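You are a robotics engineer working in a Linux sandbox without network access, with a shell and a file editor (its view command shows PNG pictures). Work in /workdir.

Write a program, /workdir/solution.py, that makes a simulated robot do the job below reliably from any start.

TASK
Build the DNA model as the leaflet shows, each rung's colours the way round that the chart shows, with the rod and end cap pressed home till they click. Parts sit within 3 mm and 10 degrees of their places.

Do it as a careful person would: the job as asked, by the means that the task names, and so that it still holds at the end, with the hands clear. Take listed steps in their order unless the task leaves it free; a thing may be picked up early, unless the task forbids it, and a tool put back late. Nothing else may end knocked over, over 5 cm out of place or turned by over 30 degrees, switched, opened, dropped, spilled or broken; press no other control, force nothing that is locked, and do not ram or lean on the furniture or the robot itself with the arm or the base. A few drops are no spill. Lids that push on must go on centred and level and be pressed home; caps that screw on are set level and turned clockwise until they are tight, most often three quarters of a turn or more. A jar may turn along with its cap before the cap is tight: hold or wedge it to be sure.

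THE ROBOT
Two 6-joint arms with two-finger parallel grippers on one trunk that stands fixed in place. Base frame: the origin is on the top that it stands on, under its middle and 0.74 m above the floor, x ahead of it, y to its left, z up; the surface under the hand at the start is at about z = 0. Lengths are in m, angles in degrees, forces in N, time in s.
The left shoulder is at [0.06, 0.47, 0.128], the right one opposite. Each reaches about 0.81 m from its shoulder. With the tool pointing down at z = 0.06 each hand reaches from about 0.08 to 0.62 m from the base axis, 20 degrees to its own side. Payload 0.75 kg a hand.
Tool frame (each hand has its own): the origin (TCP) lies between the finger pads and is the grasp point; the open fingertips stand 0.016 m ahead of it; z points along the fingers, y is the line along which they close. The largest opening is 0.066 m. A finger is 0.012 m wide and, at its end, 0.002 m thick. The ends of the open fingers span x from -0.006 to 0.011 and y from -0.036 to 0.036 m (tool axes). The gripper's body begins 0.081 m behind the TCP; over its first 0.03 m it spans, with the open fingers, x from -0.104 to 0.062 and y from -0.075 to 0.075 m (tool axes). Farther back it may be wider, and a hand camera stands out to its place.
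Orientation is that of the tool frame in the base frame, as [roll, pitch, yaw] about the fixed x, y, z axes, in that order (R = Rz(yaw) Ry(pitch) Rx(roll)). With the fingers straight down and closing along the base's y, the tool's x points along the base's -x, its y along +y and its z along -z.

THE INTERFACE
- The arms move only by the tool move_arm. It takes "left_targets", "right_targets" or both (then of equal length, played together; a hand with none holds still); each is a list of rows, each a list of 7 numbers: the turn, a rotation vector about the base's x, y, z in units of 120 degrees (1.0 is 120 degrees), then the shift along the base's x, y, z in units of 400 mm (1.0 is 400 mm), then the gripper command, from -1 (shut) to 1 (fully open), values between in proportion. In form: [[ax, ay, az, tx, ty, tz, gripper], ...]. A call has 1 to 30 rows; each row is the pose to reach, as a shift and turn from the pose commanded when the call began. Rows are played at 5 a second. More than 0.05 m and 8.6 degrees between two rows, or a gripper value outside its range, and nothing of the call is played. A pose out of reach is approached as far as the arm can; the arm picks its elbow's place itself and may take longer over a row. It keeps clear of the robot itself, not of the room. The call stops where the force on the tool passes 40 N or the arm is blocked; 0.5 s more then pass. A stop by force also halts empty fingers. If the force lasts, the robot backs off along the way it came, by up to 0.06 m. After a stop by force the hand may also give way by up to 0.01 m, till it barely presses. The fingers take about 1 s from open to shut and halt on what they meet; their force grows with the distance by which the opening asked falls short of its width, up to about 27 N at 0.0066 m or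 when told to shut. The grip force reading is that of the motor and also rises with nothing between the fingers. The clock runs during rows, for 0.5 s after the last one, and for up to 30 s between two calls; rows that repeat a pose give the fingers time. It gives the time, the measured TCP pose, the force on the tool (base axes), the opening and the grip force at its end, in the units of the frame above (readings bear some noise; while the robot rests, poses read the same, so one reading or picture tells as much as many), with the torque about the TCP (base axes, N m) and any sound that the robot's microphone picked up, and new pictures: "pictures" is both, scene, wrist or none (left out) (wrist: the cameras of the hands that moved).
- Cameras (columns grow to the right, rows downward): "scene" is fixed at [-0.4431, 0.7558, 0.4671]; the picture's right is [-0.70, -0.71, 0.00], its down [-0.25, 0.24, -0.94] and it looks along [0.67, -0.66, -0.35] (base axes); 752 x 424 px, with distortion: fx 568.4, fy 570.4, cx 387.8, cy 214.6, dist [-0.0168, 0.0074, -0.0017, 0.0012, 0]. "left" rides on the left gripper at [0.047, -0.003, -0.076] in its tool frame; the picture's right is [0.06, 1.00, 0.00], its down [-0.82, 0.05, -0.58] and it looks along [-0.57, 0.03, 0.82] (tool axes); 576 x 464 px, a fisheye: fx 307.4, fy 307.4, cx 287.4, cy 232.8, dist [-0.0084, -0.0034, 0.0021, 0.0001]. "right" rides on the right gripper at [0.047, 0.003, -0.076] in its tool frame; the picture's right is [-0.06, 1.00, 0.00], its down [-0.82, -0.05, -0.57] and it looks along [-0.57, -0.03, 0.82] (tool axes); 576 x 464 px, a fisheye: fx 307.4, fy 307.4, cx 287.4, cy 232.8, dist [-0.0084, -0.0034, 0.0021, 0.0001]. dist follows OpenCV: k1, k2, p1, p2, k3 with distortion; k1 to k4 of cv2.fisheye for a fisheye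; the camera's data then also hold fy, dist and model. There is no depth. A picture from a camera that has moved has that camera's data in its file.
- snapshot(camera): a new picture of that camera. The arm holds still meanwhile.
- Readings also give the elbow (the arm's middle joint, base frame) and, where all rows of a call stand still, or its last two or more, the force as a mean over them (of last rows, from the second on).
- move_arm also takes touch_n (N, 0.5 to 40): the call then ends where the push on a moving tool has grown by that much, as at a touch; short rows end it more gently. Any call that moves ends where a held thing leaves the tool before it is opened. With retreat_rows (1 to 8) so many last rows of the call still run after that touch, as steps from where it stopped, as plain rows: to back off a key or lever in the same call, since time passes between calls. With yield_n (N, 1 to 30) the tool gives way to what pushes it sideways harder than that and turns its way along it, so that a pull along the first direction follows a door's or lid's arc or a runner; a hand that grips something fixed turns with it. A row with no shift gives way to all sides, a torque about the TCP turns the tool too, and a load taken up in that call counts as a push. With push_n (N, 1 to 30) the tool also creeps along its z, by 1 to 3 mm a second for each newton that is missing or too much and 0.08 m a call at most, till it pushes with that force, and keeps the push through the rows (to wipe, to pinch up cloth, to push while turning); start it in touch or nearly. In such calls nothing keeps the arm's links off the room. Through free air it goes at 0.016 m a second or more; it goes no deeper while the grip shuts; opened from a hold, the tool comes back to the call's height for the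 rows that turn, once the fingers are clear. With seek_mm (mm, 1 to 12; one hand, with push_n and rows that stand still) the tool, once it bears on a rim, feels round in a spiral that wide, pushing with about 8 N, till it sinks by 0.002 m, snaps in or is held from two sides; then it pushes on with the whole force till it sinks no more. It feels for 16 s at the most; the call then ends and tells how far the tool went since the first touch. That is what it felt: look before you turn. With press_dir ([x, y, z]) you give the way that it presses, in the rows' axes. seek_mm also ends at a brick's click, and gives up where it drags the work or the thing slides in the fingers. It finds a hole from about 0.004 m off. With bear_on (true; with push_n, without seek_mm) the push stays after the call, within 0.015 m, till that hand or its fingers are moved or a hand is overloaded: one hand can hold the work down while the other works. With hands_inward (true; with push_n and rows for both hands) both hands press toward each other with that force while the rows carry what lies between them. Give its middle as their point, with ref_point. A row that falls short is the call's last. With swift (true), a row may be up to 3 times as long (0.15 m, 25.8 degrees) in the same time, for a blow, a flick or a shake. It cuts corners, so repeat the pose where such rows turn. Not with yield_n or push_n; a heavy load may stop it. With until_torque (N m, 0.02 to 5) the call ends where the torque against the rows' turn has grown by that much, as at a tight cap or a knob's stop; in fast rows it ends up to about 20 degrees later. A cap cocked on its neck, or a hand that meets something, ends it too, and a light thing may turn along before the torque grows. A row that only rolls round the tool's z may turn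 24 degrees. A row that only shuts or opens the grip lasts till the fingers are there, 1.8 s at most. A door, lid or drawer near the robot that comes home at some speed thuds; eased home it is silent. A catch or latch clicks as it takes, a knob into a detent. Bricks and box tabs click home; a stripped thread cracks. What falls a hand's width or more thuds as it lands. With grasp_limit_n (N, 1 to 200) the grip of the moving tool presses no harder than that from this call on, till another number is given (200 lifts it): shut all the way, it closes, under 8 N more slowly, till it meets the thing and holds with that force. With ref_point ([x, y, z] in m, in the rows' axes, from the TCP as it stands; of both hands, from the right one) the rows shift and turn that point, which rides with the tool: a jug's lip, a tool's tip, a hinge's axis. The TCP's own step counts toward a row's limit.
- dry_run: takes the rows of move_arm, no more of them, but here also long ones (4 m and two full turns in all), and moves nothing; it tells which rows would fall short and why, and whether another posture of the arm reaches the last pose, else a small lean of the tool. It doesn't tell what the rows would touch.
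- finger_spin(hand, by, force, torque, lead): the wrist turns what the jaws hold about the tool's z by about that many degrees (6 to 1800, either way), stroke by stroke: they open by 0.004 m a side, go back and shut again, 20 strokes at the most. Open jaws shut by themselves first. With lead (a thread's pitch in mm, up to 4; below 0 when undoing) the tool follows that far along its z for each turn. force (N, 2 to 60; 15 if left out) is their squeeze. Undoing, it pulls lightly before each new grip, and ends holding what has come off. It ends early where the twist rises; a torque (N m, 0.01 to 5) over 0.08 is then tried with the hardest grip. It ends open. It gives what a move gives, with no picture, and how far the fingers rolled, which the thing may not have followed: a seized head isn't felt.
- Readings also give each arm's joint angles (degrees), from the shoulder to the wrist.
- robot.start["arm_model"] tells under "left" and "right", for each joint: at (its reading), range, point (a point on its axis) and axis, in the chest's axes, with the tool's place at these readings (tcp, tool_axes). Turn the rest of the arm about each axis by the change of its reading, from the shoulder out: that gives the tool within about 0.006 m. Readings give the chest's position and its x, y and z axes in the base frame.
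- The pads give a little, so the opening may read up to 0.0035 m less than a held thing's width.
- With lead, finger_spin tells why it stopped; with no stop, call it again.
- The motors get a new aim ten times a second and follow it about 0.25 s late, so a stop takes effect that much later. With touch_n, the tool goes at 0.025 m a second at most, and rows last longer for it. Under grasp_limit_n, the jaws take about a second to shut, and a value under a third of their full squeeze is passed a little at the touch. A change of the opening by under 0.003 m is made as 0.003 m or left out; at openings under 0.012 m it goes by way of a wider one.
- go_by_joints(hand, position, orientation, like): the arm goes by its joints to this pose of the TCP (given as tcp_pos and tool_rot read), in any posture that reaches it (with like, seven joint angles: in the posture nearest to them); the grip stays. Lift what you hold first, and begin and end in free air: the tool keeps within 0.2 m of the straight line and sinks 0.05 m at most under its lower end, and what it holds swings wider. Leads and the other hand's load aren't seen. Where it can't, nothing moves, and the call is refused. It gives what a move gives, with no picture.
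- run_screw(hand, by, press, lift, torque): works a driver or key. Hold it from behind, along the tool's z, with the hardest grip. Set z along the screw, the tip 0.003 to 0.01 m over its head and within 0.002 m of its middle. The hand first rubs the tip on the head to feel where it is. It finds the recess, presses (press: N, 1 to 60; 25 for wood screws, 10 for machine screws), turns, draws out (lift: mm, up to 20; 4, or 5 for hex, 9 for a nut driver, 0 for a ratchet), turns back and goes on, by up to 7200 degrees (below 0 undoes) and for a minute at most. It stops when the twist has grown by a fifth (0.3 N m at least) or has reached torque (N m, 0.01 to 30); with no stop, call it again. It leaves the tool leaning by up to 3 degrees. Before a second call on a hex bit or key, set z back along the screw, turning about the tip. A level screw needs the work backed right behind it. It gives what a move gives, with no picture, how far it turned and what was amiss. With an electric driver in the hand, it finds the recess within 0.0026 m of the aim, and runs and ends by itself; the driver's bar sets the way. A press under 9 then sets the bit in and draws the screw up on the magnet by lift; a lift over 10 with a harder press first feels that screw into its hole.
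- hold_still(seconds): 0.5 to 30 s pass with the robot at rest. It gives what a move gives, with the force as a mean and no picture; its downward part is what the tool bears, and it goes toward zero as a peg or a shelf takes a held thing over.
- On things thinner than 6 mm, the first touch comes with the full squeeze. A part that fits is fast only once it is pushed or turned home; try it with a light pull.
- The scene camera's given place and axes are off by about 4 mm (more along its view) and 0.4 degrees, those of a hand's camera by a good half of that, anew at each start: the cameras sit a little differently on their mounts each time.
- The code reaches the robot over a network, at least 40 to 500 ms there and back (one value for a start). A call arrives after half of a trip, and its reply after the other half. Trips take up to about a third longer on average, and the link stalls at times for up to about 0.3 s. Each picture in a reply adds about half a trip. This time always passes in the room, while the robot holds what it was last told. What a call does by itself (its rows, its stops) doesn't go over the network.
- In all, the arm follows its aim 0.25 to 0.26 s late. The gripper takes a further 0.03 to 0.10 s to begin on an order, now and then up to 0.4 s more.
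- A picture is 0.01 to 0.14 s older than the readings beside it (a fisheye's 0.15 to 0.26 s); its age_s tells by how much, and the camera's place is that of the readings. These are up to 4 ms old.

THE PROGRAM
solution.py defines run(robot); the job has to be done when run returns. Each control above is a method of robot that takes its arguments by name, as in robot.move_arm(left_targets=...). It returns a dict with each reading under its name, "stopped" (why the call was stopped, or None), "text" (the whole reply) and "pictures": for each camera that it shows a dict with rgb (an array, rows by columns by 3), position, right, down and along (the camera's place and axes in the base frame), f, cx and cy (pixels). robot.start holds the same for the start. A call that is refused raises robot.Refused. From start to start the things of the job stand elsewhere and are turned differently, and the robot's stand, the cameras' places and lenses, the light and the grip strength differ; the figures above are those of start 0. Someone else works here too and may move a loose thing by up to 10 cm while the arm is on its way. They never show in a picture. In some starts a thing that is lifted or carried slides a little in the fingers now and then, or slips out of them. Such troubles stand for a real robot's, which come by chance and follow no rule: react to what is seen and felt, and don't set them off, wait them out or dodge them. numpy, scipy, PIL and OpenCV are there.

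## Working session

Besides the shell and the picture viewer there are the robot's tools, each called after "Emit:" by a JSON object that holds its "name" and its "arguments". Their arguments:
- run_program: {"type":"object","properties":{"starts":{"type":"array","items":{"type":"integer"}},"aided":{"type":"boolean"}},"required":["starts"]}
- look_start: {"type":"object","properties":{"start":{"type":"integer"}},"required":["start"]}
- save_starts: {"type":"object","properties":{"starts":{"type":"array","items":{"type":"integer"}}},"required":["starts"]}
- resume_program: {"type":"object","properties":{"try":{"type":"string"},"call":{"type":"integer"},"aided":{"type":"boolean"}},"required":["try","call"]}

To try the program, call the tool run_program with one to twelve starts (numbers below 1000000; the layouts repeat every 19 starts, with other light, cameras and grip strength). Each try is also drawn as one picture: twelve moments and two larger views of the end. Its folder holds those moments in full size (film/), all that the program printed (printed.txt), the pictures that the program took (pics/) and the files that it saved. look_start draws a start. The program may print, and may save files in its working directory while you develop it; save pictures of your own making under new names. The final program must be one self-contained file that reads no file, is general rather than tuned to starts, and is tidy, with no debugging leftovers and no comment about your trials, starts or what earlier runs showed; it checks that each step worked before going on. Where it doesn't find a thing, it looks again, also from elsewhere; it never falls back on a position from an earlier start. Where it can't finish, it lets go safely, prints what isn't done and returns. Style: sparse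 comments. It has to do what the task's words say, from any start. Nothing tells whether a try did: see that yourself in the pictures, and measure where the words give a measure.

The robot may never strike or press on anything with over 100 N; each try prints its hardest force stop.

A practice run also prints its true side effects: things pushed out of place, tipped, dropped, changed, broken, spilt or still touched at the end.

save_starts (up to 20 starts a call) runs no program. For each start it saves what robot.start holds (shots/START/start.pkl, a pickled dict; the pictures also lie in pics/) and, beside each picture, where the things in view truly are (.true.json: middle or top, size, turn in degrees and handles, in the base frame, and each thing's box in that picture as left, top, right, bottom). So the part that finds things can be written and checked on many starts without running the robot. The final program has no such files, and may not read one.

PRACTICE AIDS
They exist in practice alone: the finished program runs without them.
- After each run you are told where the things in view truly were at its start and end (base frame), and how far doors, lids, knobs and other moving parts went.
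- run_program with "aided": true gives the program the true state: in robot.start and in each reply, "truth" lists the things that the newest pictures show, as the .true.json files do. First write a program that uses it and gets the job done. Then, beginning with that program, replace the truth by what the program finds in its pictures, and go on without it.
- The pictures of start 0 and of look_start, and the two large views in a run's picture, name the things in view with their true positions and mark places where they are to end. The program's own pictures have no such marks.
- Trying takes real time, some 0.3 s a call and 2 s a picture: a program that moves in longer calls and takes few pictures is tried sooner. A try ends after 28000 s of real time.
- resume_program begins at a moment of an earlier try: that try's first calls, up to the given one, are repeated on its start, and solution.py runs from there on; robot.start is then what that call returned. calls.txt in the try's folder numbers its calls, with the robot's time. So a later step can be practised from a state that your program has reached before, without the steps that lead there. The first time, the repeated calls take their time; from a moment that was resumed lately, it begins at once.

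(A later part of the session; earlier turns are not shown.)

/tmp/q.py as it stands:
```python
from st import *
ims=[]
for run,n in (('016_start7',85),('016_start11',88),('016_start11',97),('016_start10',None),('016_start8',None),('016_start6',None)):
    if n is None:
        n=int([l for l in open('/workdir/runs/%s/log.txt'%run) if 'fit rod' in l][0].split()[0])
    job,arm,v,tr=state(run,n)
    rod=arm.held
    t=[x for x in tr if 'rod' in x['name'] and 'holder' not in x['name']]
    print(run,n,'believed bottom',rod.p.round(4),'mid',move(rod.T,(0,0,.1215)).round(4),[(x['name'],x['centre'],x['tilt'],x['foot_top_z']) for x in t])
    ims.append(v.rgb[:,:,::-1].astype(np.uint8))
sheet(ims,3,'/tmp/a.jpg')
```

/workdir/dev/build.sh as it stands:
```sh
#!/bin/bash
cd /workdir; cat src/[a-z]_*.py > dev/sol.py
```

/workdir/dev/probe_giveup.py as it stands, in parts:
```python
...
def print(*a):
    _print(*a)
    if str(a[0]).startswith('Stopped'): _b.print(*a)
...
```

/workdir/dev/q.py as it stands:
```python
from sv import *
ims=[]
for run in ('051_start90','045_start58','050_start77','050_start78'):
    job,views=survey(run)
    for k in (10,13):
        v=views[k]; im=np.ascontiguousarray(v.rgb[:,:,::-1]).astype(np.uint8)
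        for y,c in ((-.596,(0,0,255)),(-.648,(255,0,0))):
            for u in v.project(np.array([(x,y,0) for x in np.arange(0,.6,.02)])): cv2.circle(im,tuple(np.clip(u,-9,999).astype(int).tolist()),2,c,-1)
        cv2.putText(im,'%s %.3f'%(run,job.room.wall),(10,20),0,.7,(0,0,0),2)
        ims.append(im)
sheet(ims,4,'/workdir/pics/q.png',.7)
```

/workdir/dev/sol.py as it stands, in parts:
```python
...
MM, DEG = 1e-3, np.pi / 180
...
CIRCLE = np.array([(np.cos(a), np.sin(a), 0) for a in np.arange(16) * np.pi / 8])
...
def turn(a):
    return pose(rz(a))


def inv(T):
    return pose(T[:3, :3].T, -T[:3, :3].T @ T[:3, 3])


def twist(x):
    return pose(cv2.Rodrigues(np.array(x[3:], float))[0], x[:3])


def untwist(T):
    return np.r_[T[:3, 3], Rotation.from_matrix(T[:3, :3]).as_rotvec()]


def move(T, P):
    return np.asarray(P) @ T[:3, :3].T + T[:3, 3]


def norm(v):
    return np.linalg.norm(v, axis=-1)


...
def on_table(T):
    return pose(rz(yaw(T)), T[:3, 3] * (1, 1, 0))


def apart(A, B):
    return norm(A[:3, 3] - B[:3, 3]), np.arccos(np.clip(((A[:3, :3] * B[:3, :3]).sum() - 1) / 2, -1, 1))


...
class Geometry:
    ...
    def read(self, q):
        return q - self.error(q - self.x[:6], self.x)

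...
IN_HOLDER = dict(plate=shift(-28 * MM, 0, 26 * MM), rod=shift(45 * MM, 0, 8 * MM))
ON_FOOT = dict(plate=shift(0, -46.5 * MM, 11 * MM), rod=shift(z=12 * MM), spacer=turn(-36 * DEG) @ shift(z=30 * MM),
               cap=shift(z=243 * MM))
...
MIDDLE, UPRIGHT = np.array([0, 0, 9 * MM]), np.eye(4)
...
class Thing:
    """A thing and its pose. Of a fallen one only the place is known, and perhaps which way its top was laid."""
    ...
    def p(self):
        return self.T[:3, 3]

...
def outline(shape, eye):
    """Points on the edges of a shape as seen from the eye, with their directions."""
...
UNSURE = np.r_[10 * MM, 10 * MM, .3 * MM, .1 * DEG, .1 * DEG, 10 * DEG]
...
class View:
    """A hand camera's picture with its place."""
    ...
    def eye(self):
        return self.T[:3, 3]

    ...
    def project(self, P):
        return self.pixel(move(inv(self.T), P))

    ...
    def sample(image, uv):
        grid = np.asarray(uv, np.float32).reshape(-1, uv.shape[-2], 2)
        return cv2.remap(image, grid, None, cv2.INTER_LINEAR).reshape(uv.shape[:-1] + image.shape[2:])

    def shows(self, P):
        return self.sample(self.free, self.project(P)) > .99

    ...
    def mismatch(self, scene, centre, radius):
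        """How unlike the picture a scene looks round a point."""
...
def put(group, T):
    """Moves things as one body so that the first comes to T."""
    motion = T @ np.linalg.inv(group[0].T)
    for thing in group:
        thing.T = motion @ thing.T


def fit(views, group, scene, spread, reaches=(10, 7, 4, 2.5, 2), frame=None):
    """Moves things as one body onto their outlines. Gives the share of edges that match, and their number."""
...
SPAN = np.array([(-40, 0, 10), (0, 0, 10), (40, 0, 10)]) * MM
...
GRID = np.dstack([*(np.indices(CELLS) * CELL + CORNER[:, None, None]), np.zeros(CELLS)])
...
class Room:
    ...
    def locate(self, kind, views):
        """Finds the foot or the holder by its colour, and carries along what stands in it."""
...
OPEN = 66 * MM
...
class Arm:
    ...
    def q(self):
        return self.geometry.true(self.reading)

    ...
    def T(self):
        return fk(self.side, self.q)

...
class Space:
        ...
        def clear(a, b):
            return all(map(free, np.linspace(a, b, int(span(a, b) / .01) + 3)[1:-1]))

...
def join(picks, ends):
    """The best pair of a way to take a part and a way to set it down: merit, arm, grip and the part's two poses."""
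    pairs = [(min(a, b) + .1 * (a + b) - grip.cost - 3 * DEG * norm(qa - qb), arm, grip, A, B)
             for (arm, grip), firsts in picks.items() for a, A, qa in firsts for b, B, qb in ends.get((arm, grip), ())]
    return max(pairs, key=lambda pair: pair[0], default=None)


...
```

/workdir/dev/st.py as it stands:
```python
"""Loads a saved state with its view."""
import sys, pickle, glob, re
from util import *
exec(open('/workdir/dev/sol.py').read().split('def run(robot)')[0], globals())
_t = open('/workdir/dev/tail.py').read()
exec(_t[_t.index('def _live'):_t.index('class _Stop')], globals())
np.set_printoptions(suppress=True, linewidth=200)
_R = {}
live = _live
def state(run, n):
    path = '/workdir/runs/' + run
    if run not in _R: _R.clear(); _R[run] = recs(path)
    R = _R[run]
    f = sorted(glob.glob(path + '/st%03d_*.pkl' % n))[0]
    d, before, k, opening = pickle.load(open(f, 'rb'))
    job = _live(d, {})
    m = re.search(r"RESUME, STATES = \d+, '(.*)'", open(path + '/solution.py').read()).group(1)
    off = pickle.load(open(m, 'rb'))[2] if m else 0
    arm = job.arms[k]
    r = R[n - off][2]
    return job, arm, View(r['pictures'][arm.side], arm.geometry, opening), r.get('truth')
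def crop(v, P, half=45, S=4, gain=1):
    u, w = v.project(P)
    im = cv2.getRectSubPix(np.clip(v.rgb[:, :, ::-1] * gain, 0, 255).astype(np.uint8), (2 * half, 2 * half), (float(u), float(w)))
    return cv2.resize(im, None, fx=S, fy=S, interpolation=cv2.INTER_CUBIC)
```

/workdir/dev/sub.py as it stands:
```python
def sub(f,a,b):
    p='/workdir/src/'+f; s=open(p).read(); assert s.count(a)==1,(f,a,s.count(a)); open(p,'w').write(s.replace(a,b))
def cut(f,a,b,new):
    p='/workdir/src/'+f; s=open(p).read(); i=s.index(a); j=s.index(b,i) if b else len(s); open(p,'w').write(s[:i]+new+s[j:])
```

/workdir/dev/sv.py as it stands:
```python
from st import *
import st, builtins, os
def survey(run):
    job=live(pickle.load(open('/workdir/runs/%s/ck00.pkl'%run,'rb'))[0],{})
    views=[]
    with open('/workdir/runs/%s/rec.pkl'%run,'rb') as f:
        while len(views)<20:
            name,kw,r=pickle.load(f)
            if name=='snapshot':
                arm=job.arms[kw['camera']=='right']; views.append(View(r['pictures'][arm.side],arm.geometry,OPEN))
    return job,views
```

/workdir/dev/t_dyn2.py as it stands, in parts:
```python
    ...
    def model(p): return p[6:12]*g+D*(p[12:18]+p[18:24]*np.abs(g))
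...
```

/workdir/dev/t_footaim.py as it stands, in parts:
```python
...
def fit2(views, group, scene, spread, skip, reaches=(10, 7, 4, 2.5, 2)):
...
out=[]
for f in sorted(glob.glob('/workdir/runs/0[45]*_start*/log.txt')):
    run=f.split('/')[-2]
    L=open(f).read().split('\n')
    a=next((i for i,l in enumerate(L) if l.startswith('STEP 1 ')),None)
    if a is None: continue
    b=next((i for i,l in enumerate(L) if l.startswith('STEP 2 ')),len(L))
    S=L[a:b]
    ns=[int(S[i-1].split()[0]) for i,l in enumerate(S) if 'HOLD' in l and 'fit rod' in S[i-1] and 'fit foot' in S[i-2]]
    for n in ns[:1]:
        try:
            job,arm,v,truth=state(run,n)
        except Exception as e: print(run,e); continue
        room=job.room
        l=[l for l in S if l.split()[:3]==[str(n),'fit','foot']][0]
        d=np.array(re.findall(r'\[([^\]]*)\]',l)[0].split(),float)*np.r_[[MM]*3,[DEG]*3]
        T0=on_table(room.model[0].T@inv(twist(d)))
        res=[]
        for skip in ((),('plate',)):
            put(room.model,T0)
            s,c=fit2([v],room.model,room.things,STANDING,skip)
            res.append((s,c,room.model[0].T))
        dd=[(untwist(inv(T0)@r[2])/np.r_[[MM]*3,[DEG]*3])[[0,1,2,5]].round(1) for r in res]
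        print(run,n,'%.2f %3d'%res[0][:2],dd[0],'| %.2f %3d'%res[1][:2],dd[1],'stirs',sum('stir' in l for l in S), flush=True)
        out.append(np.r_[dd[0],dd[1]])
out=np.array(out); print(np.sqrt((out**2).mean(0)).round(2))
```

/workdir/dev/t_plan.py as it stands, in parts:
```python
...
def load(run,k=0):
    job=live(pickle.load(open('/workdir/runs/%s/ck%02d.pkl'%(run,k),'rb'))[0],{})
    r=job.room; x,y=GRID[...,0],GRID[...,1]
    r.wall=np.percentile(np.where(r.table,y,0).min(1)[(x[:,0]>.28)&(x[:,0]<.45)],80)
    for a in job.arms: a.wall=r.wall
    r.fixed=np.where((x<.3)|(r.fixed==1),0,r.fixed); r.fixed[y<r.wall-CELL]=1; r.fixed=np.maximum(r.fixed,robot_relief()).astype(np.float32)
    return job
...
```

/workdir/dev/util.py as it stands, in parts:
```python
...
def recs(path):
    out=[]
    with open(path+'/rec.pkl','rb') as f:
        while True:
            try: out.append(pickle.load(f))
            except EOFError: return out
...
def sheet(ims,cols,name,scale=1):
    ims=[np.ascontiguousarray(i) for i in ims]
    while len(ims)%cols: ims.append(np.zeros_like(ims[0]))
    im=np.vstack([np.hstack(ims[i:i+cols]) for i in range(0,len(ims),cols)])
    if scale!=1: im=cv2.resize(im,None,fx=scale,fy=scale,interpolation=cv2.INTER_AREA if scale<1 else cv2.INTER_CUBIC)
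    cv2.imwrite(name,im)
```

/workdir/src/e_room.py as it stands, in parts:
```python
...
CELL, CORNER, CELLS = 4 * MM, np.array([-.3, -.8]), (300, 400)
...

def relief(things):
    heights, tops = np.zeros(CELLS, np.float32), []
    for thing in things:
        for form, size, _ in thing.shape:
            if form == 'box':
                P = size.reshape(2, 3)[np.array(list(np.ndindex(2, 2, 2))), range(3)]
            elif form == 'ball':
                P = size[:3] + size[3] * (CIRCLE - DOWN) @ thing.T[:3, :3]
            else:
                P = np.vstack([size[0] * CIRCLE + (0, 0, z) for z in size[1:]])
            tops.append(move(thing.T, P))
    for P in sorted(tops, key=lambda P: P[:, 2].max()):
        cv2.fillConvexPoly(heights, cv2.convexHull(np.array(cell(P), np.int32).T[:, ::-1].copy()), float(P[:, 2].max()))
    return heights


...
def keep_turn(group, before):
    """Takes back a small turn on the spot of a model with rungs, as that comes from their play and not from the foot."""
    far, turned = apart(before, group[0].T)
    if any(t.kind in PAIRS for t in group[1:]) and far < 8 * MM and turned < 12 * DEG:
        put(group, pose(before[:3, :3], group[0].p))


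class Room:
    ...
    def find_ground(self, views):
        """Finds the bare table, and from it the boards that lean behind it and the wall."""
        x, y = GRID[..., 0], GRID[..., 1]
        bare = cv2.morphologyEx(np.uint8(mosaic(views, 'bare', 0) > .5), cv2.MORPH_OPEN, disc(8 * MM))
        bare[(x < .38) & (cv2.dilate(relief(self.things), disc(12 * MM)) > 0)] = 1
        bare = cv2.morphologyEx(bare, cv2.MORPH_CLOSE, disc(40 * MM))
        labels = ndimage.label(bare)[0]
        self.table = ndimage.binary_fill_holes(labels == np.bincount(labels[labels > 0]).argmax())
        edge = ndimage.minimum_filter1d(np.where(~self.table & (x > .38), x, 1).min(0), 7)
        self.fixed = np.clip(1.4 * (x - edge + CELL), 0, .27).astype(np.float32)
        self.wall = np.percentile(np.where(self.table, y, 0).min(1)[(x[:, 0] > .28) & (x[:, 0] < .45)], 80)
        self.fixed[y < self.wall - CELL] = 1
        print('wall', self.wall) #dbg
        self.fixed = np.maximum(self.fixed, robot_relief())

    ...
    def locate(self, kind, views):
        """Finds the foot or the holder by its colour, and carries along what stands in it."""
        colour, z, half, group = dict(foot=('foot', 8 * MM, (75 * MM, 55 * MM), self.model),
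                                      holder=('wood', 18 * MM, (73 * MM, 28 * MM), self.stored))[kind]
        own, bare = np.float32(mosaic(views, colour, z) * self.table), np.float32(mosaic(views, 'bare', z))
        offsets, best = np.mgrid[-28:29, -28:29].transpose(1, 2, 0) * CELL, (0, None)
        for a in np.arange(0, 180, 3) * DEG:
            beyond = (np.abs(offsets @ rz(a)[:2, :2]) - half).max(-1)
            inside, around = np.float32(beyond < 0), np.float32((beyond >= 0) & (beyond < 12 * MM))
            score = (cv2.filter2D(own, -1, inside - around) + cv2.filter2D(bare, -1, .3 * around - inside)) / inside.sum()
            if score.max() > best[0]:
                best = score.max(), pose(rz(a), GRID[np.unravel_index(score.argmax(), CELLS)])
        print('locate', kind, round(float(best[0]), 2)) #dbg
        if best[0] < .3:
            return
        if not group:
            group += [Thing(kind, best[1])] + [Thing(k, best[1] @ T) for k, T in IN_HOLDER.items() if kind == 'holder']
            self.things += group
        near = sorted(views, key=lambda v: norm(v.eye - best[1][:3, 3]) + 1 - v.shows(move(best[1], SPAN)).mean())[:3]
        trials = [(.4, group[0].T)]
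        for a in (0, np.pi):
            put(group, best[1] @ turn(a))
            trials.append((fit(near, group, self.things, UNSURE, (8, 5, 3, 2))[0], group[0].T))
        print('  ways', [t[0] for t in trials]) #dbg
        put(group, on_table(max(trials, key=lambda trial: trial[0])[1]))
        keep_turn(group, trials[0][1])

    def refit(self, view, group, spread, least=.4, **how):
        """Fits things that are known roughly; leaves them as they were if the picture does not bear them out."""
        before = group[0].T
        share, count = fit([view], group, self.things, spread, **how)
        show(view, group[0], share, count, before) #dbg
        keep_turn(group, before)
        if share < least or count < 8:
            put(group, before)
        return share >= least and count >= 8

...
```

View /workdir/pics/q.png

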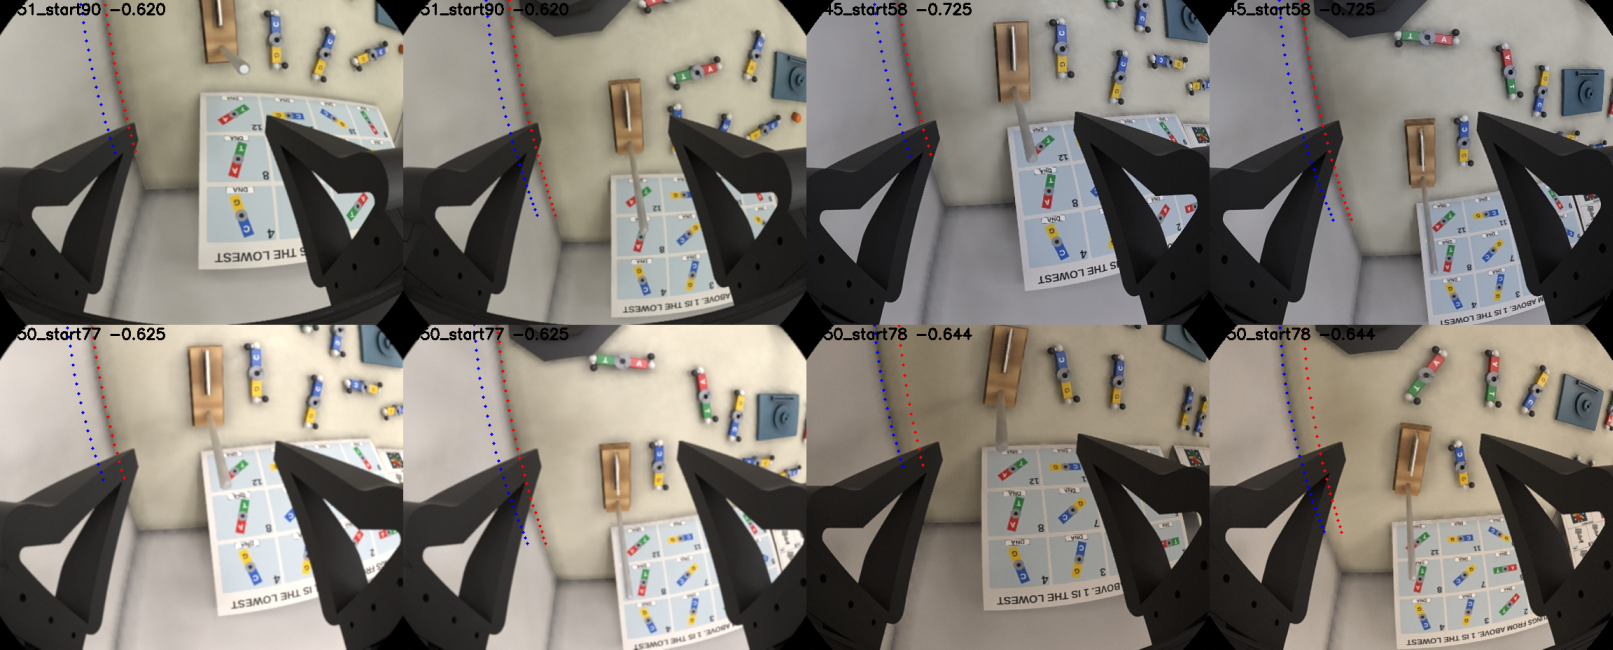

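```bash
cd /workdir/dev && cat > t_wall.py <<'E'
from sv import *
def find_wall(views):
    P = GRID[112:190:3, 10:70]
    creases = []
    for view in views:
        light = np.log(view.sample(view.rgb, view.project(P)).sum(2) + 1)
        crease = ndimage.gaussian_filter1d(light, 1.5, axis=1, order=2)
        creases.append(np.where(ndimage.minimum_filter1d(view.shows(P), 9, axis=1), np.clip(crease, -.01, .01), 0))
    s = np.sum(creases, (0, 1)); k = s.argmax()
    return P[0, k, 1], s[k], s[np.abs(np.arange(len(s)) - k) > 5].max()
for f in sorted(glob.glob('/workdir/runs/0[3-5]*_start*/ck00.pkl'), key=lambda f:int(f.split('start')[1].split('/')[0])%19):
    run=f.split('/')[-2]
    try: job,views=survey(run)
    except Exception as e: continue
    room=job.room; g=room.stored; T=g[0].T
    tr=[t for t in pickle.load(open('/workdir/runs/%s/rec.pkl'%run,'rb'))[2].get('truth',[]) if 'plate' in t['name']]
    if tr and norm(np.array(tr[0]['centre'][:2])-g[1].p[:2])>.03: T=T@turn(np.pi); flip='FLIPPED'
    else: flip='' if tr else '?'
    near = sorted(views, key=lambda v: norm(v.eye - T[:3, 3]) + 1 - v.shows(move(T, SPAN)).mean())[:3]
    m=[]
    for a in (0,np.pi):
        put(g,T@turn(a))
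        m.append([v.mismatch(room.things,T[:3,3]+(0,0,.025),.07) for v in near])
    m=np.array(m)
    print(int(run.split('start')[1])%19,run,'%.3f'%room.wall,'%.3f %.2f %.2f'%find_wall(views[10:15]),(m[1]-m[0]).round(3),flip,flush=True)
E
timeout 570 python3 t_wall.py
```

```text
0 038_start38 -0.652 -0.656 0.90 0.20 [0.029 0.038 0.01 ] 
0 045_start57 -0.648 -0.652 0.81 0.16 [-0.013  0.002  0.   ] FLIPPED
0 041_start57 -0.648 -0.652 0.79 0.18 [0.026 0.036 0.   ] 
0 049_start76 -0.660 -0.652 0.77 0.16 [0.026 0.037 0.009] 
1 041_start58 -0.633 -0.600 0.77 0.04 [0.017 0.036 0.025] 
1 050_start77 -0.625 -0.600 0.82 0.02 [0.018 0.035 0.023] 
1 031_start1 -0.600 -0.604 0.77 0.02 [0.019 0.038 0.027] 
1 045_start58 -0.725 -0.600 0.77 0.04 [0.019 0.036 0.026] 
1 038_start39 -0.600 -0.604 0.84 0.05 [0.021 0.036 0.027] 
2 050_start78 -0.644 -0.644 0.53 0.04 [0.008 0.031 0.041] 
2 045_start59 -0.644 -0.652 0.60 0.06 [0.009 0.029 0.04 ] 
2 041_start59 -0.644 -0.644 0.58 0.05 [0.009 0.029 0.039] 
2 038_start40 -0.644 -0.644 0.64 0.06 [0.009 0.031 0.038] 
3 050_start79 -0.648 -0.652 0.87 0.12 [0.018 0.037 0.01 ] 
3 038_start41 -0.648 -0.656 0.94 0.07 [0.017 0.04  0.009] 
3 041_start60 -0.648 -0.652 0.86 0.07 [0.024 0.038 0.012] 
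4 033_start23 -0.596 -0.600 0.83 0.15 [0.044 0.028 0.041] 
4 033_start4 -0.596 -0.604 0.83 0.18 [0.047 0.028 0.04 ] 
4 038_start42 -0.600 -0.600 0.87 0.15 [0.046 0.029 0.041] 
4 045_start61 -0.592 -0.604 0.89 0.16 [0.047 0.03  0.023] 
4 051_start80 -0.600 -0.600 0.85 0.16 [0.045 0.028 0.036] 
4 041_start61 -0.592 -0.604 0.87 0.14 [0.046 0.03  0.041] 
4 050_start80 -0.592 -0.604 0.84 0.16 [0.046 0.028 0.035] 
5 049_start81 -0.596 -0.600 0.80 0.05 [0.011 0.033 0.034] 
5 041_start62 -0.596 -0.592 0.77 0.08 [0.011 0.032 0.033] 
5 038_start43 -0.589 -0.600 0.80 0.03 [0.01  0.033 0.032] 
6 038_start44 -0.644 -0.648 0.72 0.35 [0.015 0.038 0.027] 
6 031_start6 -0.644 -0.648 0.69 0.32 [0.013 0.038 0.026] 
6 050_start82 -0.648 -0.648 0.73 0.33 [0.012 0.036 0.029] 
6 043_start63 -0.644 -0.648 0.73 0.37 [0.014 0.036 0.028] 
7 043_start64 -0.648 -0.652 0.64 0.03 [0.012 0.022 0.039] 
7 038_start45 -0.648 -0.652 0.69 0.01 [0.014 0.021 0.038] 
7 047_start102 -0.644 -0.652 0.65 0.04 [0.014 0.023 0.036] 
7 050_start83 -0.644 -0.652 0.59 0.04 [0.013 0.024 0.035] 
8 038_start46 -0.652 -0.656 0.91 0.04 [0.031 0.037 0.031] 
8 049_start84 -0.652 -0.656 0.90 0.05 [0.031 0.034 0.027] 
8 044_start65 -0.656 -0.656 0.90 0.02 [0.035 0.036 0.027] 
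8 047_start103 -0.652 -0.656 0.87 0.04 [0.028 0.034 0.029] 
8 043_start65 -0.660 -0.656 0.90 0.01 [0.035 0.035 0.027] 
8 031_start8 -0.652 -0.656 0.88 0.02 [0.031 0.036 0.025] 
9 043_start66 -0.648 -0.648 0.80 0.03 [0.012 0.036 0.033] 
9 051_start85 -0.644 -0.652 0.85 0.00 [0.019 0.037 0.032] 
9 050_start85 -0.648 -0.652 0.85 0.02 [0.017 0.037 0.032] 
9 038_start47 -0.648 -0.652 0.81 0.04 [0.015 0.031 0.033] 
10 040_start48 -0.648 -0.648 0.58 0.04 [0.008 0.029 0.039] 
10 050_start86 -0.648 -0.648 0.50 0.01 [0.008 0.03  0.039] 
10 043_start67 -0.656 -0.648 0.59 0.05 [0.01  0.029 0.039] 
11 040_start49 -0.648 -0.652 0.77 0.02 [0.016 0.025 0.033] 
11 047_start106 -0.652 -0.652 0.85 0.02 [0.017 0.036 0.026] 
11 043_start68 -0.652 -0.652 0.87 0.04 [0.016 0.025 0.035] 
11 049_start87 -0.652 -0.656 0.80 0.02 [0.017 0.026 0.038] 
12 044_start69 -0.652 -0.648 0.83 0.01 [0.009 0.042 0.009] 
12 050_start88 -0.652 -0.648 0.85 0.02 [0.011 0.04  0.009] 
12 040_start50 -0.648 -0.652 0.81 0.02 [0.013 0.04  0.01 ] 
13 040_start51 -0.648 -0.648 0.77 0.05 [0.023 0.036 0.023] 
13 044_start70 -0.644 -0.652 0.77 0.05 [0.023 0.039 0.023] 
13 050_start89 -0.648 -0.644 0.73 0.03 [0.022 0.04  0.023] 
14 051_start90 -0.620 -0.604 0.84 0.03 [0.033 0.036 0.003] 
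14 044_start71 -0.596 -0.600 0.82 0.05 [0.036 0.037 0.   ] 
14 040_start52 -0.600 -0.600 0.83 0.02 [0.035 0.037 0.004] 
14 047_start109 -0.592 -0.600 0.85 0.02 [0.035 0.037 0.004] 
15 044_start72 -0.620 -0.600 0.71 0.00 [0.009 0.032 0.034] 
15 051_start91 -0.596 -0.600 0.76 0.01 [0.01  0.034 0.033] 
15 040_start53 -0.596 -0.600 0.76 0.03 [0.01  0.034 0.034] 
16 040_start54 -0.600 -0.596 0.81 0.30 [0.031 0.033 0.016] 
16 044_start73 -0.592 -0.592 0.78 0.25 [0.029 0.029 0.029] 
16 051_start92 -0.596 -0.596 0.77 0.31 [0.032 0.033 0.024] FLIPPED
17 044_start74 -0.644 -0.652 0.59 0.21 [0.018 0.032 0.036] 
17 033_start36 -0.685 -0.644 0.70 0.17 [0.014 0.033 0.034] 
17 033_start17 -0.645 -0.648 0.70 0.27 [0.016 0.036 0.033] 
17 051_start93 -0.649 -0.652 0.75 0.26 [0.019 0.033 0.033] 
18 044_start75 -0.681 -0.648 0.65 0.31 [0.014 0.04  0.057] 
18 040_start56 -0.648 -0.652 0.64 0.31 [0.018 0.042 0.056] 
```

```bash
cd /workdir/dev && python3 - <<'E'
s=open('t_footaim.py').read()
s=s[:s.index('out=[]')]+'''
out=[]
for f in sorted(glob.glob('/workdir/runs/0[45]*_start*/log.txt')):
    run=f.split('/')[-2]
    L=open(f).read().split('\\n')
    l=next((l for l in L if 'fit holder' in l),None)
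    if not l or run>='051': continue
    n=int(l.split()[0])
    try: job,arm,v,truth=state(run,n)
    except Exception as e: continue
    room=job.room
    if len(room.stored)<3: continue
    d=np.array(re.findall(r'\\[([^\\]]*)\\]',l)[0].split(),float)*np.r_[[MM]*3,[DEG]*3]
    T0=room.stored[0].T@inv(twist(d))
    res=[]
    for skip in (('rod',),('rod','plate',)):
        put(room.stored,T0)
        s,c=fit2([v],room.stored,room.things,UNSURE,skip)
        res.append((s,c,room.stored[0].T))
    dd=[(untwist(inv(T0)@r[2])/np.r_[[MM]*3,[DEG]*3])[[0,1,2,5]].round(1) for r in res]
    if np.abs(dd[0]-dd[1]).max()>.6: print(run,n,'%.2f %3d'%res[0][:2],dd[0],'| %.2f %3d'%res[1][:2],dd[1], flush=True)
    out.append(np.r_[dd[0],dd[1],dd[0]-dd[1],res[0][0],res[1][0],res[1][1]])
out=np.array(out); print(len(out),np.sqrt((out**2).mean(0)).round(2),out[:,-3:].min(0))
'''
open('q.py','w').write(s)
E
timeout 500 python3 q.py
```

```text
041_start57 53 0.95 145 [-2.4 -1.2 -0.5 -0.4] | 0.90  63 [-1.7 -1.   0.  -0.4]
047_start102 52 0.74 178 [ 0.7 -0.9  0.4 -0.7] | 0.71 140 [ 0.7 -1.9  0.5 -0.6]
050_start79 52 0.74 177 [-0.5 -0.5  0.1 -0.3] | 0.71 132 [-0.6 -1.1  0.2 -0. ]
53 [  0.96   0.93   0.31   0.3    0.91   1.08   0.22   0.29   0.19   0.3    0.17   0.1    0.82   0.81 122.54] [ 0.65829146  0.55645161 51.        ]
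```

```bash
cd /workdir/dev && cat > q.py <<'E'
from sub import *
sub('e_room.py', '''def relief(things):
''', '''def find_wall(views):
    """The y of the wall on the right, which meets the table in a dark crease."""
    P, creases = np.mgrid[.15:.46:.012, -.76:-.52:CELL, :1].transpose(1, 2, 3, 0)[:, :, 0], 0
    for view in views:
        light = np.log(view.sample(view.rgb, view.project(P)).sum(2) + 1)
        dip = np.clip(ndimage.gaussian_filter1d(light, 1.5, order=2), -.01, .01)
        creases += (dip * ndimage.minimum_filter1d(view.shows(P), 9)).sum(0)
    return P[0, creases.argmax() if creases.max() > .2 else 0, 1] + CELL


def relief(things):
''')
sub('e_room.py', """        self.wall = np.percentile(np.where(self.table, y, 0).min(1)[(x[:, 0] > .28) & (x[:, 0] < .45)], 80)
""", """        self.wall = find_wall(view for view in views if view.eye[1] < -.1)
""")
cut('e_room.py', "        if not group:\n", "    def refit(", '''        known = bool(group)
        if not known:
            group += [Thing(kind, best[1])] + [Thing(k, best[1] @ T) for k, T in IN_HOLDER.items() if kind == 'holder']
            self.things += group
        near = sorted(views, key=lambda v: norm(v.eye - best[1][:3, 3]) + 1 - v.shows(move(best[1], SPAN)).mean())[:3]
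        before, trials = group[0].T, []
        for T in (best[1], best[1] @ turn(np.pi)):
            put(group, T)
            share = fit(near, group, self.things, UNSURE, (8, 5, 3, 2))[0]
            unlike = sum(view.mismatch(self.things, move(T, (0, 0, z)), .07) for view in near)
            trials.append((share - 4 * unlike - .03 * known * apart(before, T)[1], share, group[0].T))
        print('  ways', np.round([t[:2] for t in trials], 2).tolist()) #dbg
        _, share, T = max(trials, key=lambda trial: trial[0])
        put(group, on_table(T if share > .4 else before))
        keep_turn(group, before)

''')
E
cat sub.py; python3 q.py; grep -n "def locate" -A36 ../src/e_room.py | tail -24
```

```text
def sub(f,a,b):
    p='/workdir/src/'+f; s=open(p).read(); assert s.count(a)==1,(f,a,s.count(a)); open(p,'w').write(s.replace(a,b))
def cut(f,a,b,new):
    p='/workdir/src/'+f; s=open(p).read(); i=s.index(a); j=s.index(b,i) if b else len(s); open(p,'w').write(s[:i]+new+s[j:])
117-        if best[0] < .3:
118-            return
119-        known = bool(group)
120-        if not known:
121-            group += [Thing(kind, best[1])] + [Thing(k, best[1] @ T) for k, T in IN_HOLDER.items() if kind == 'holder']
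122-            self.things += group
123-        near = sorted(views, key=lambda v: norm(v.eye - best[1][:3, 3]) + 1 - v.shows(move(best[1], SPAN)).mean())[:3]
124-        before, trials = group[0].T, []
125-        for T in (best[1], best[1] @ turn(np.pi)):
126-            put(group, T)
127-            share = fit(near, group, self.things, UNSURE, (8, 5, 3, 2))[0]
128-            unlike = sum(view.mismatch(self.things, move(T, (0, 0, z)), .07) for view in near)
129-            trials.append((share - 4 * unlike - .03 * known * apart(before, T)[1], share, group[0].T))
130-        print('  ways', np.round([t[:2] for t in trials], 2).tolist()) #dbg
131-        _, share, T = max(trials, key=lambda trial: trial[0])
132-        put(group, on_table(T if share > .4 else before))
133-        keep_turn(group, before)
134-
135-    def refit(self, view, group, spread, least=.4, **how):
136-        """Fits things that are known roughly; leaves them as they were if the picture does not bear them out."""
137-        before = group[0].T
138-        share, count = fit([view], group, self.things, spread, **how)
139-        show(view, group[0], share, count, before) #dbg
140-        keep_turn(group, before)
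```

```bash
cd /workdir/dev && ./build.sh && cat > q.py <<'E'
from sv import *
log=[]
st.print=lambda *a: log.append(' '.join(map(str,a)))
for f in sorted(glob.glob('/workdir/runs/0[45]*_start*/ck00.pkl'), key=lambda f:int(f.split('start')[1].split('/')[0])%19)[::2]:
    run=f.split('/')[-2]
    try: job,views=survey(run)
    except Exception as e: continue
    room=job.room; A,B=room.model[0].T,room.stored[0].T
    room.things=[t for t in room.things if t not in room.model+room.stored]; room.model=[]; room.stored=[]
    log.clear()
    room.locate('foot',views); room.locate('holder',views)
    s='%s wall %.3f'%(run,find_wall(v for v in views if v.eye[1]<-.1))+' foot %.1f %.0f holder %.1f %.0f'%tuple(np.r_[apart(A,room.model[0].T),apart(B,room.stored[0].T)]/(MM,DEG,MM,DEG))+' '.join(l[6:] for l in log if 'ways' in l)
    if run[:3] in ('043','044'):
        R=recs('/workdir/runs/'+run); hs=[i for i,r in enumerate(R) if r[0]=='hold_still']
        d,_,n=pickle.load(open('/workdir/runs/%s/ck01.pkl'%run,'rb')); job=live(d,{})
        i=next(h for h in hs if h>n); vs=[]
        for name,kw,r in R[i:i+45]:
            if name=='snapshot' and len(vs)<12:
                arm=job.arms[kw['camera']=='right']; vs.append(View(r['pictures'][arm.side],arm.geometry,OPEN))
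        room=job.room; A,B=room.model[0].T,room.stored[0].T; log.clear()
        room.locate('foot',vs); room.locate('holder',vs)
        s+='\n     later foot %.1f %.0f holder %.1f %.0f'%tuple(np.r_[apart(A,room.model[0].T),apart(B,room.stored[0].T)]/(MM,DEG,MM,DEG))+' '.join(l[6:] for l in log if 'ways' in l)
    print(s,flush=True)
E
timeout 570 python3 q.py
```

```text
045_start57 wall -0.648 foot 1.3 0 holder 3.5 1 [[-1.57, 0.93], [-1.63, 0.88]]  [[-1.54, 0.82], [-1.24, 0.84]]
049_start76 wall -0.648 foot 1.0 0 holder 1.5 0 [[-1.8, 0.8], [-1.94, 0.71]]  [[-1.5, 0.8], [-1.15, 0.85]]
050_start77 wall -0.596 foot 0.2 0 holder 0.7 0 [[-2.04, 0.64], [-1.57, 0.99]]  [[-1.65, 0.78], [-1.3, 0.82]]
050_start78 wall -0.640 foot 0.1 0 holder 1.4 0 [[-1.78, 0.7], [-1.37, 0.97]]  [[-1.6, 0.84], [-1.29, 0.83]]
041_start59 wall -0.640 foot 0.2 0 holder 1.2 0 [[-1.85, 0.68], [-1.54, 0.9]]  [[-1.6, 0.81], [-1.27, 0.83]]
041_start60 wall -0.648 foot 0.4 0 holder 0.2 0 [[-1.81, 0.63], [-1.35, 0.96]]  [[-1.29, 0.79], [-1.63, 0.75]]
051_start80 wall -0.600 foot 0.4 0 holder 1.6 0 [[-1.05, 0.77], [-0.63, 0.98]]  [[-1.43, 0.84], [-1.92, 0.81]]
050_start80 wall -0.596 foot 0.4 0 holder 1.8 0 [[-1.05, 0.76], [-0.59, 0.98]]  [[-1.43, 0.83], [-1.91, 0.81]]
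041_start62 wall -0.588 foot 0.6 0 holder 1.1 0 [[-1.64, 0.78], [-1.31, 0.97]]  [[-1.53, 0.8], [-1.19, 0.83]]
043_start63 wall -0.644 foot 0.2 0 holder 1.4 0 [[-1.75, 0.7], [-1.36, 0.95]]  [[-1.24, 0.82], [-1.51, 0.85]]
     later foot 1.5 0 holder 2.3 0 [[-1.44, 0.95], [-1.07, 0.98]]  [[-1.15, 0.85], [-1.44, 0.84]]
047_start102 wall -0.648 foot 0.2 0 holder 1.4 0 [[-1.71, 0.67], [-1.32, 0.92]]  [[-1.26, 0.82], [-1.64, 0.77]]
049_start84 wall -0.652 foot 0.1 0 holder 0.5 0 [[-1.33, 0.69], [-0.93, 0.93]]  [[-1.14, 0.86], [-1.5, 0.86]]
047_start103 wall -0.652 foot 0.3 0 holder 0.4 0 [[-1.27, 0.72], [-0.9, 0.94]]  [[-1.24, 0.84], [-1.61, 0.81]]
043_start66 wall -0.644 foot 0.2 0 holder 0.9 0 [[-1.81, 0.64], [-1.35, 0.99]]  [[-1.3, 0.82], [-1.72, 0.72]]
     later foot 2.8 0 holder 1.3 0 [[-1.88, 0.82], [-1.27, 0.98]]  [[-1.26, 0.77], [-1.54, 0.69]]
050_start85 wall -0.652 foot 0.2 0 holder 0.8 0 [[-1.84, 0.62], [-1.39, 0.97]]  [[-1.31, 0.8], [-1.72, 0.72]]
050_start86 wall -0.644 foot 0.2 0 holder 1.0 0 [[-1.87, 0.64], [-1.47, 0.89]]  [[-1.46, 0.86], [-1.15, 0.86]]
040_start49 wall -0.652 foot 0.4 0 holder 0.8 0 [[-0.9, 0.83], [-0.61, 0.98]]  [[-1.23, 0.77], [-1.56, 0.74]]
043_start68 wall -0.652 foot 0.9 0 holder 0.7 0 [[-1.03, 0.77], [-0.73, 0.92]]  [[-1.27, 0.78], [-1.62, 0.74]]
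     later foot 3.1 0 holder 3.9 0 [[-2.62, 0.55], [-1.92, 0.79]]  [[-1.32, 0.72], [-1.58, 0.65]]
044_start69 wall -0.644 foot 0.2 0 holder 1.0 0 [[-1.61, 0.99], [-2.06, 0.67]]  [[-1.1, 0.84], [-1.42, 0.78]]
     later foot 0.4 0 holder 1.9 1 [[-1.54, 0.97], [-2.13, 0.75]]  [[-1.14, 0.79], [-1.53, 0.72]]
040_start50 wall -0.644 foot 0.1 0 holder 0.7 0 [[-1.51, 0.98], [-1.99, 0.65]]  [[-1.28, 0.73], [-1.65, 0.64]]
044_start70 wall -0.648 foot 0.4 0 holder 0.7 0 [[-1.43, 0.99], [-1.69, 0.77]]  [[-1.69, 0.85], [-1.35, 0.85]]
     later foot 1.6 0 holder 1.0 0 [[-1.06, 0.96], [-1.47, 0.89]]  [[-1.57, 0.86], [-1.23, 0.88]]
051_start90 wall -0.600 foot 0.1 0 holder 0.7 0 [[-2.06, 0.72], [-1.73, 0.96]]  [[-1.48, 0.82], [-1.84, 0.76]]
040_start52 wall -0.600 foot 0.1 0 holder 0.5 0 [[-1.93, 0.72], [-1.53, 0.99]]  [[-1.35, 0.84], [-1.72, 0.78]]
044_start72 wall -0.596 foot 0.7 0 holder 1.4 0 [[-1.97, 0.8], [-1.68, 0.97]]  [[-1.73, 0.81], [-1.36, 0.85]]
     later foot 1.3 0 holder 0.4 1 [[-2.12, 0.79], [-1.74, 0.88]]  [[-1.69, 0.66], [-1.47, 0.68]]
040_start53 wall -0.596 foot 1.0 0 holder 0.8 0 [[-1.62, 0.77], [-1.29, 0.98]]  [[-1.67, 0.79], [-1.29, 0.86]]
044_start73 wall -0.588 foot 0.4 0 holder 0.8 0 [[-1.85, 0.7], [-1.44, 0.99]]  [[-1.35, 0.88], [-1.74, 0.82]]
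     later foot 1.2 0 holder 2.5 1 [[-2.05, 0.86], [-1.62, 0.97]]  [[-1.45, 0.76], [-1.6, 0.76]]
044_start74 wall -0.644 foot 0.2 0 holder 0.6 0 [[-1.88, 0.97], [-2.26, 0.7]]  [[-1.41, 0.84], [-1.81, 0.8]]
     later foot 2.6 0 holder 2.8 0 [[-1.34, 0.98], [-1.81, 0.83]]  [[-1.4, 0.8], [-1.62, 0.76]]
044_start75 wall -0.644 foot 0.3 0 holder 1.6 0 [[-1.7, 0.97], [-2.08, 0.64]]  [[-1.97, 0.72], [-1.51, 0.74]]
     later foot 2.7 0 holder 1.4 0 [[-1.37, 0.88], [-1.81, 0.77]]  [[-1.67, 0.76], [-1.42, 0.73]]
```

```bash
cd /workdir && for f in runs/0[3-5]*_start*/log.txt; do s=${f#*start}; s=${s%/*}; h=$(grep -m1 -A1 "locate foot" $f | tail -1 | tr -d '[],' | awk '{d=$3-$4; if(d<0)d=-d; if(d<.16&&$4>0)printf "%.2f/%.2f",$3,$4}'); [ -n "$h" ] && echo $((s%19)) $s $h; done | sort -n | tr '\n' ';'; cd dev; cat > q.py <<'E'
from sv import *
ims=[]
for run in ('045_start57','049_start76'):
    job,views=survey(run); room=job.room; T=room.model[0].T
    near = sorted(views, key=lambda v: norm(v.eye - T[:3, 3]) + 1 - v.shows(move(T, SPAN)).mean())[:6]
    for v in near:
        im=np.ascontiguousarray(v.rgb[:,:,::-1]).astype(np.uint8)
        t=room.model[0]; W = move(t.T, outline(t.shape, move(inv(t.T), v.eye))[0])
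        for u in np.clip(v.project(W), -9, 999): cv2.circle(im, tuple(np.round(u).astype(int).tolist()), 0, (255, 0, 255), -1)
        cv2.putText(im,str(views.index(v)),(10,30),0,1,(0,0,255),2)
        ims.append(im)
sheet(ims,6,'/workdir/pics/q.png',.55)
print(SPAN)
E
python3 q.py
```

```text
0 38 0.92/0.85;0 57 0.84/0.86;0 57 0.87/0.85;0 57 0.88/0.86;0 76 0.93/0.81;11 106 0.78/0.90;11 49 0.82/0.98;11 68 0.78/0.91;[[-0.04  0.    0.01]
 [ 0.    0.    0.01]
 [ 0.04  0.    0.01]]
```

View /workdir/pics/q.png

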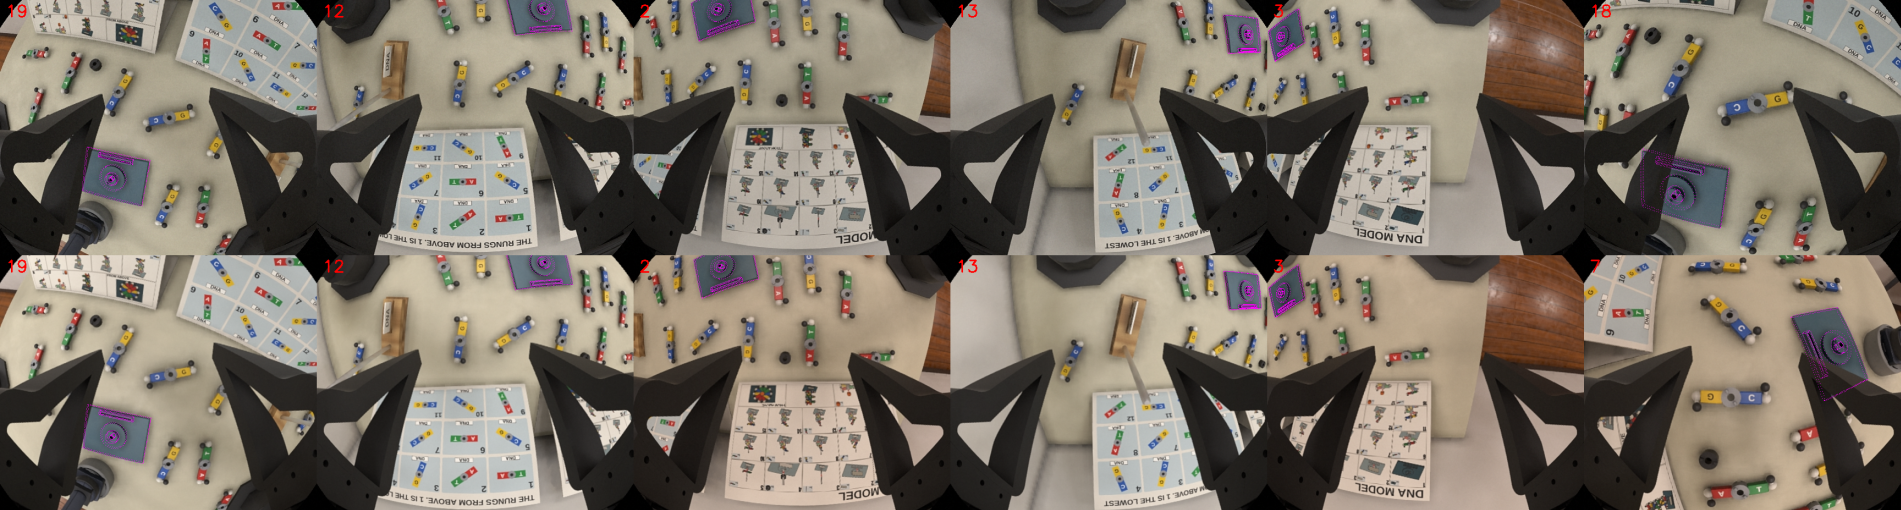

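```bash
cd /workdir/dev && python3 - <<'E'
from sub import *
sub('e_room.py', """        near = sorted(views, key=lambda v: norm(v.eye - best[1][:3, 3]) + 1 - v.shows(move(best[1], SPAN)).mean())[:3]
""", """        rim = move(best[1], CIRCLE * (*half, 0))
        near = sorted(views, key=lambda v: norm(v.eye - best[1][:3, 3]) - v.shows(rim).mean())[:4]
""")
sub('e_room.py', "share - 4 * unlike", "share - 3 * unlike")
E
./build.sh; sed -i 's/\[::2\]:/[1::2]+glob.glob("\/workdir\/runs\/0[345]*_start[357][678]\/ck00.pkl"):/' t_wall.py; cat > t_locate.py <<'E'
from sv import *
log=[]
st.print=lambda *a: log.append(a)
fs=sorted(glob.glob('/workdir/runs/0[345]*_start*/ck00.pkl'), key=lambda f:int(f.split('start')[1].split('/')[0])%19)
for f in fs:
    run=f.split('/')[-2]
    try: job,views=survey(run)
    except Exception as e: continue
    room=job.room; A,B=room.model[0].T,room.stored[0].T
    room.things=[t for t in room.things if t not in room.model+room.stored]; room.model=[]; room.stored=[]
    log.clear()
    room.locate('foot',views); room.locate('holder',views)
    m=[abs(l[1][0][0]-l[1][1][0]) for l in log if 'ways' in l[0]]
    e=np.r_[apart(A,room.model[0].T),apart(B,room.stored[0].T)]/(MM,DEG,MM,DEG)
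    print('%d %s %.2f %.2f%s;'%(int(run.split('start')[1])%19,run.replace('_start','/'),*m,' !%s'%e.round(1) if e.max()>3 else ''),end=' ',flush=True)
E
timeout 570 python3 t_locate.py
```

```text
0 038/38 0.12 0.42; 0 045/57 0.17 0.47 ![1.2 0.3 3.3 0.9]; 0 041/57 0.17 0.47; 0 049/76 0.11 0.43; 1 041/58 0.29 0.44; 1 050/77 0.35 0.41; 1 031/1 0.29 0.43; 1 045/58 0.29 0.44; 1 038/39 0.37 0.45; 2 050/78 0.21 0.37; 2 045/59 0.28 0.39; 2 041/59 0.27 0.39; 2 038/40 0.25 0.39; 3 050/79 0.19 0.38; 3 038/41 0.26 0.41; 3 041/60 0.22 0.40; 4 033/23 0.38 0.52; 4 033/4 0.39 0.49; 4 038/42 0.37 0.50; 4 045/61 0.38 0.52; 4 051/80 0.43 0.58; 4 041/61 0.39 0.52; 4 050/80 0.44 0.56; 5 049/81 0.46 0.42; 5 041/62 0.35 0.42; 5 038/43 0.46 0.42; 6 038/44 0.26 0.39; 6 031/6 0.28 0.38; 6 050/82 0.27 0.39; 6 043/63 0.30 0.35; 7 043/64 0.39 0.40; 7 038/45 0.36 0.40; 7 047/102 0.33 0.41; 7 050/83 0.37 0.40; 8 038/46 0.33 0.44; 8 049/84 0.35 0.38; 8 044/65 0.34 0.39; 8 047/103 0.33 0.41; 8 043/65 0.32 0.39; 8 031/8 0.34 0.44; 9 043/66 0.32 0.42; 9 051/85 0.32 0.39; 9 050/85 0.32 0.43; 9 038/47 0.32 0.46; 10 040/48 0.27 0.40; 10 050/86 0.31 0.40; 10 043/67 0.37 0.37; 11 040/49 0.33 0.42; 11 047/106 0.39 0.48; 11 043/68 0.34 0.25; 11 049/87 0.37 0.42; 12 044/69 0.38 0.41; 12 050/88 0.31 0.35; 12 040/50 0.41 0.44; 13 040/51 0.18 0.39; 13 044/70 0.20 0.39; 13 050/89 0.18 0.43; 14 051/90 0.25 0.43; 14 044/71 0.25 0.50; 14 040/52 0.25 0.56; 14 047/109 0.23 0.57; 15 044/72 0.20 0.42; 15 051/91 0.18 0.40; 15 040/53 0.20 0.41; 16 040/54 0.43 0.44; 16 044/73 0.43 0.49; 16 051/92 0.48 0.45 ![  0.4   0.    0.9 179.8]; 17 044/74 0.19 0.41; 17 033/36 0.18 0.40; 17 033/17 0.16 0.36; 17 051/93 0.22 0.37; 18 044/75 0.20 0.50; 18 040/56 0.28 0.50; 
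```

```bash
cd /workdir/dev && python3 - <<'E'
from sub import *
sub('e_room.py', """            unlike = sum(view.mismatch(self.things, move(T, (0, 0, z)), .07) for view in near)
            trials.append((share - 3 * unlike""", """            unlike = sum(view.mismatch(self.things, move(T, slot * (s, s, 1)), .025) for view in near for s in (1, -1))
            trials.append((share - unlike""")
sub('e_room.py', """        before, trials = group[0].T, []
""", """        before, trials, slot = group[0].T, [], move(dict(foot=ON_FOOT, holder=IN_HOLDER)[kind]['plate'], MIDDLE)
""")
E
./build.sh; timeout 570 python3 t_locate.py
```

```text
0 038/38 0.24 0.68; 0 045/57 0.19 0.71 ![1.2 0.3 3.3 0.9]; 0 041/57 0.20 0.70; 0 049/76 0.13 0.68; 1 041/58 0.32 0.76; 1 050/77 0.39 0.70; 1 031/1 0.33 0.74; 1 045/58 0.31 0.74; 1 038/39 0.43 0.78; 2 050/78 0.27 0.68; 2 045/59 0.32 0.71; 2 041/59 0.31 0.71; 2 038/40 0.31 0.72; 3 050/79 0.24 0.66; 3 038/41 0.28 0.67; 3 041/60 0.29 0.69; 4 033/23 0.53 0.76; 4 033/4 0.54 0.74; 4 038/42 0.52 0.71; 4 045/61 0.56 0.71; 4 051/80 0.60 0.84; 4 041/61 0.56 0.75; 4 050/80 0.63 0.81; 5 049/81 0.53 0.67; 5 041/62 0.42 0.66; 5 038/43 0.54 0.66; 6 038/44 0.30 0.71; 6 031/6 0.33 0.71; 6 050/82 0.30 0.70; 6 043/63 0.35 0.69; 7 043/64 0.49 0.72; 7 038/45 0.46 0.71; 7 047/102 0.39 0.71; 7 050/83 0.47 0.73; 8 038/46 0.40 0.76; 8 049/84 0.42 0.66; 8 044/65 0.40 0.66; 8 047/103 0.40 0.73; 8 043/65 0.39 0.64; 8 031/8 0.40 0.72; 9 043/66 0.37 0.69; 9 051/85 0.37 0.68; 9 050/85 0.37 0.71; 9 038/47 0.38 0.72; 10 040/48 0.33 0.68; 10 050/86 0.38 0.70; 10 043/67 0.45 0.66; 11 040/49 0.42 0.67; 11 047/106 0.51 0.78; 11 043/68 0.42 0.48; 11 049/87 0.47 0.71; 12 044/69 0.49 0.69; 12 050/88 0.38 0.61; 12 040/50 0.53 0.72; 13 040/51 0.23 0.69; 13 044/70 0.25 0.73; 13 050/89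 0.20 0.77; 14 051/90 0.30 0.81; 14 044/71 0.32 0.84; 14 040/52 0.33 0.93; 14 047/109 0.30 0.93; 15 044/72 0.23 0.66; 15 051/91 0.30 0.66; 15 040/53 0.30 0.66; 16 040/54 0.46 0.74; 16 044/73 0.47 0.79; 16 051/92 0.54 0.84 ![  0.4   0.    0.9 179.8]; 17 044/74 0.24 0.83; 17 033/36 0.23 0.80; 17 033/17 0.21 0.76; 17 051/93 0.28 0.78; 18 044/75 0.26 0.88; 18 040/56 0.33 0.92; 
```

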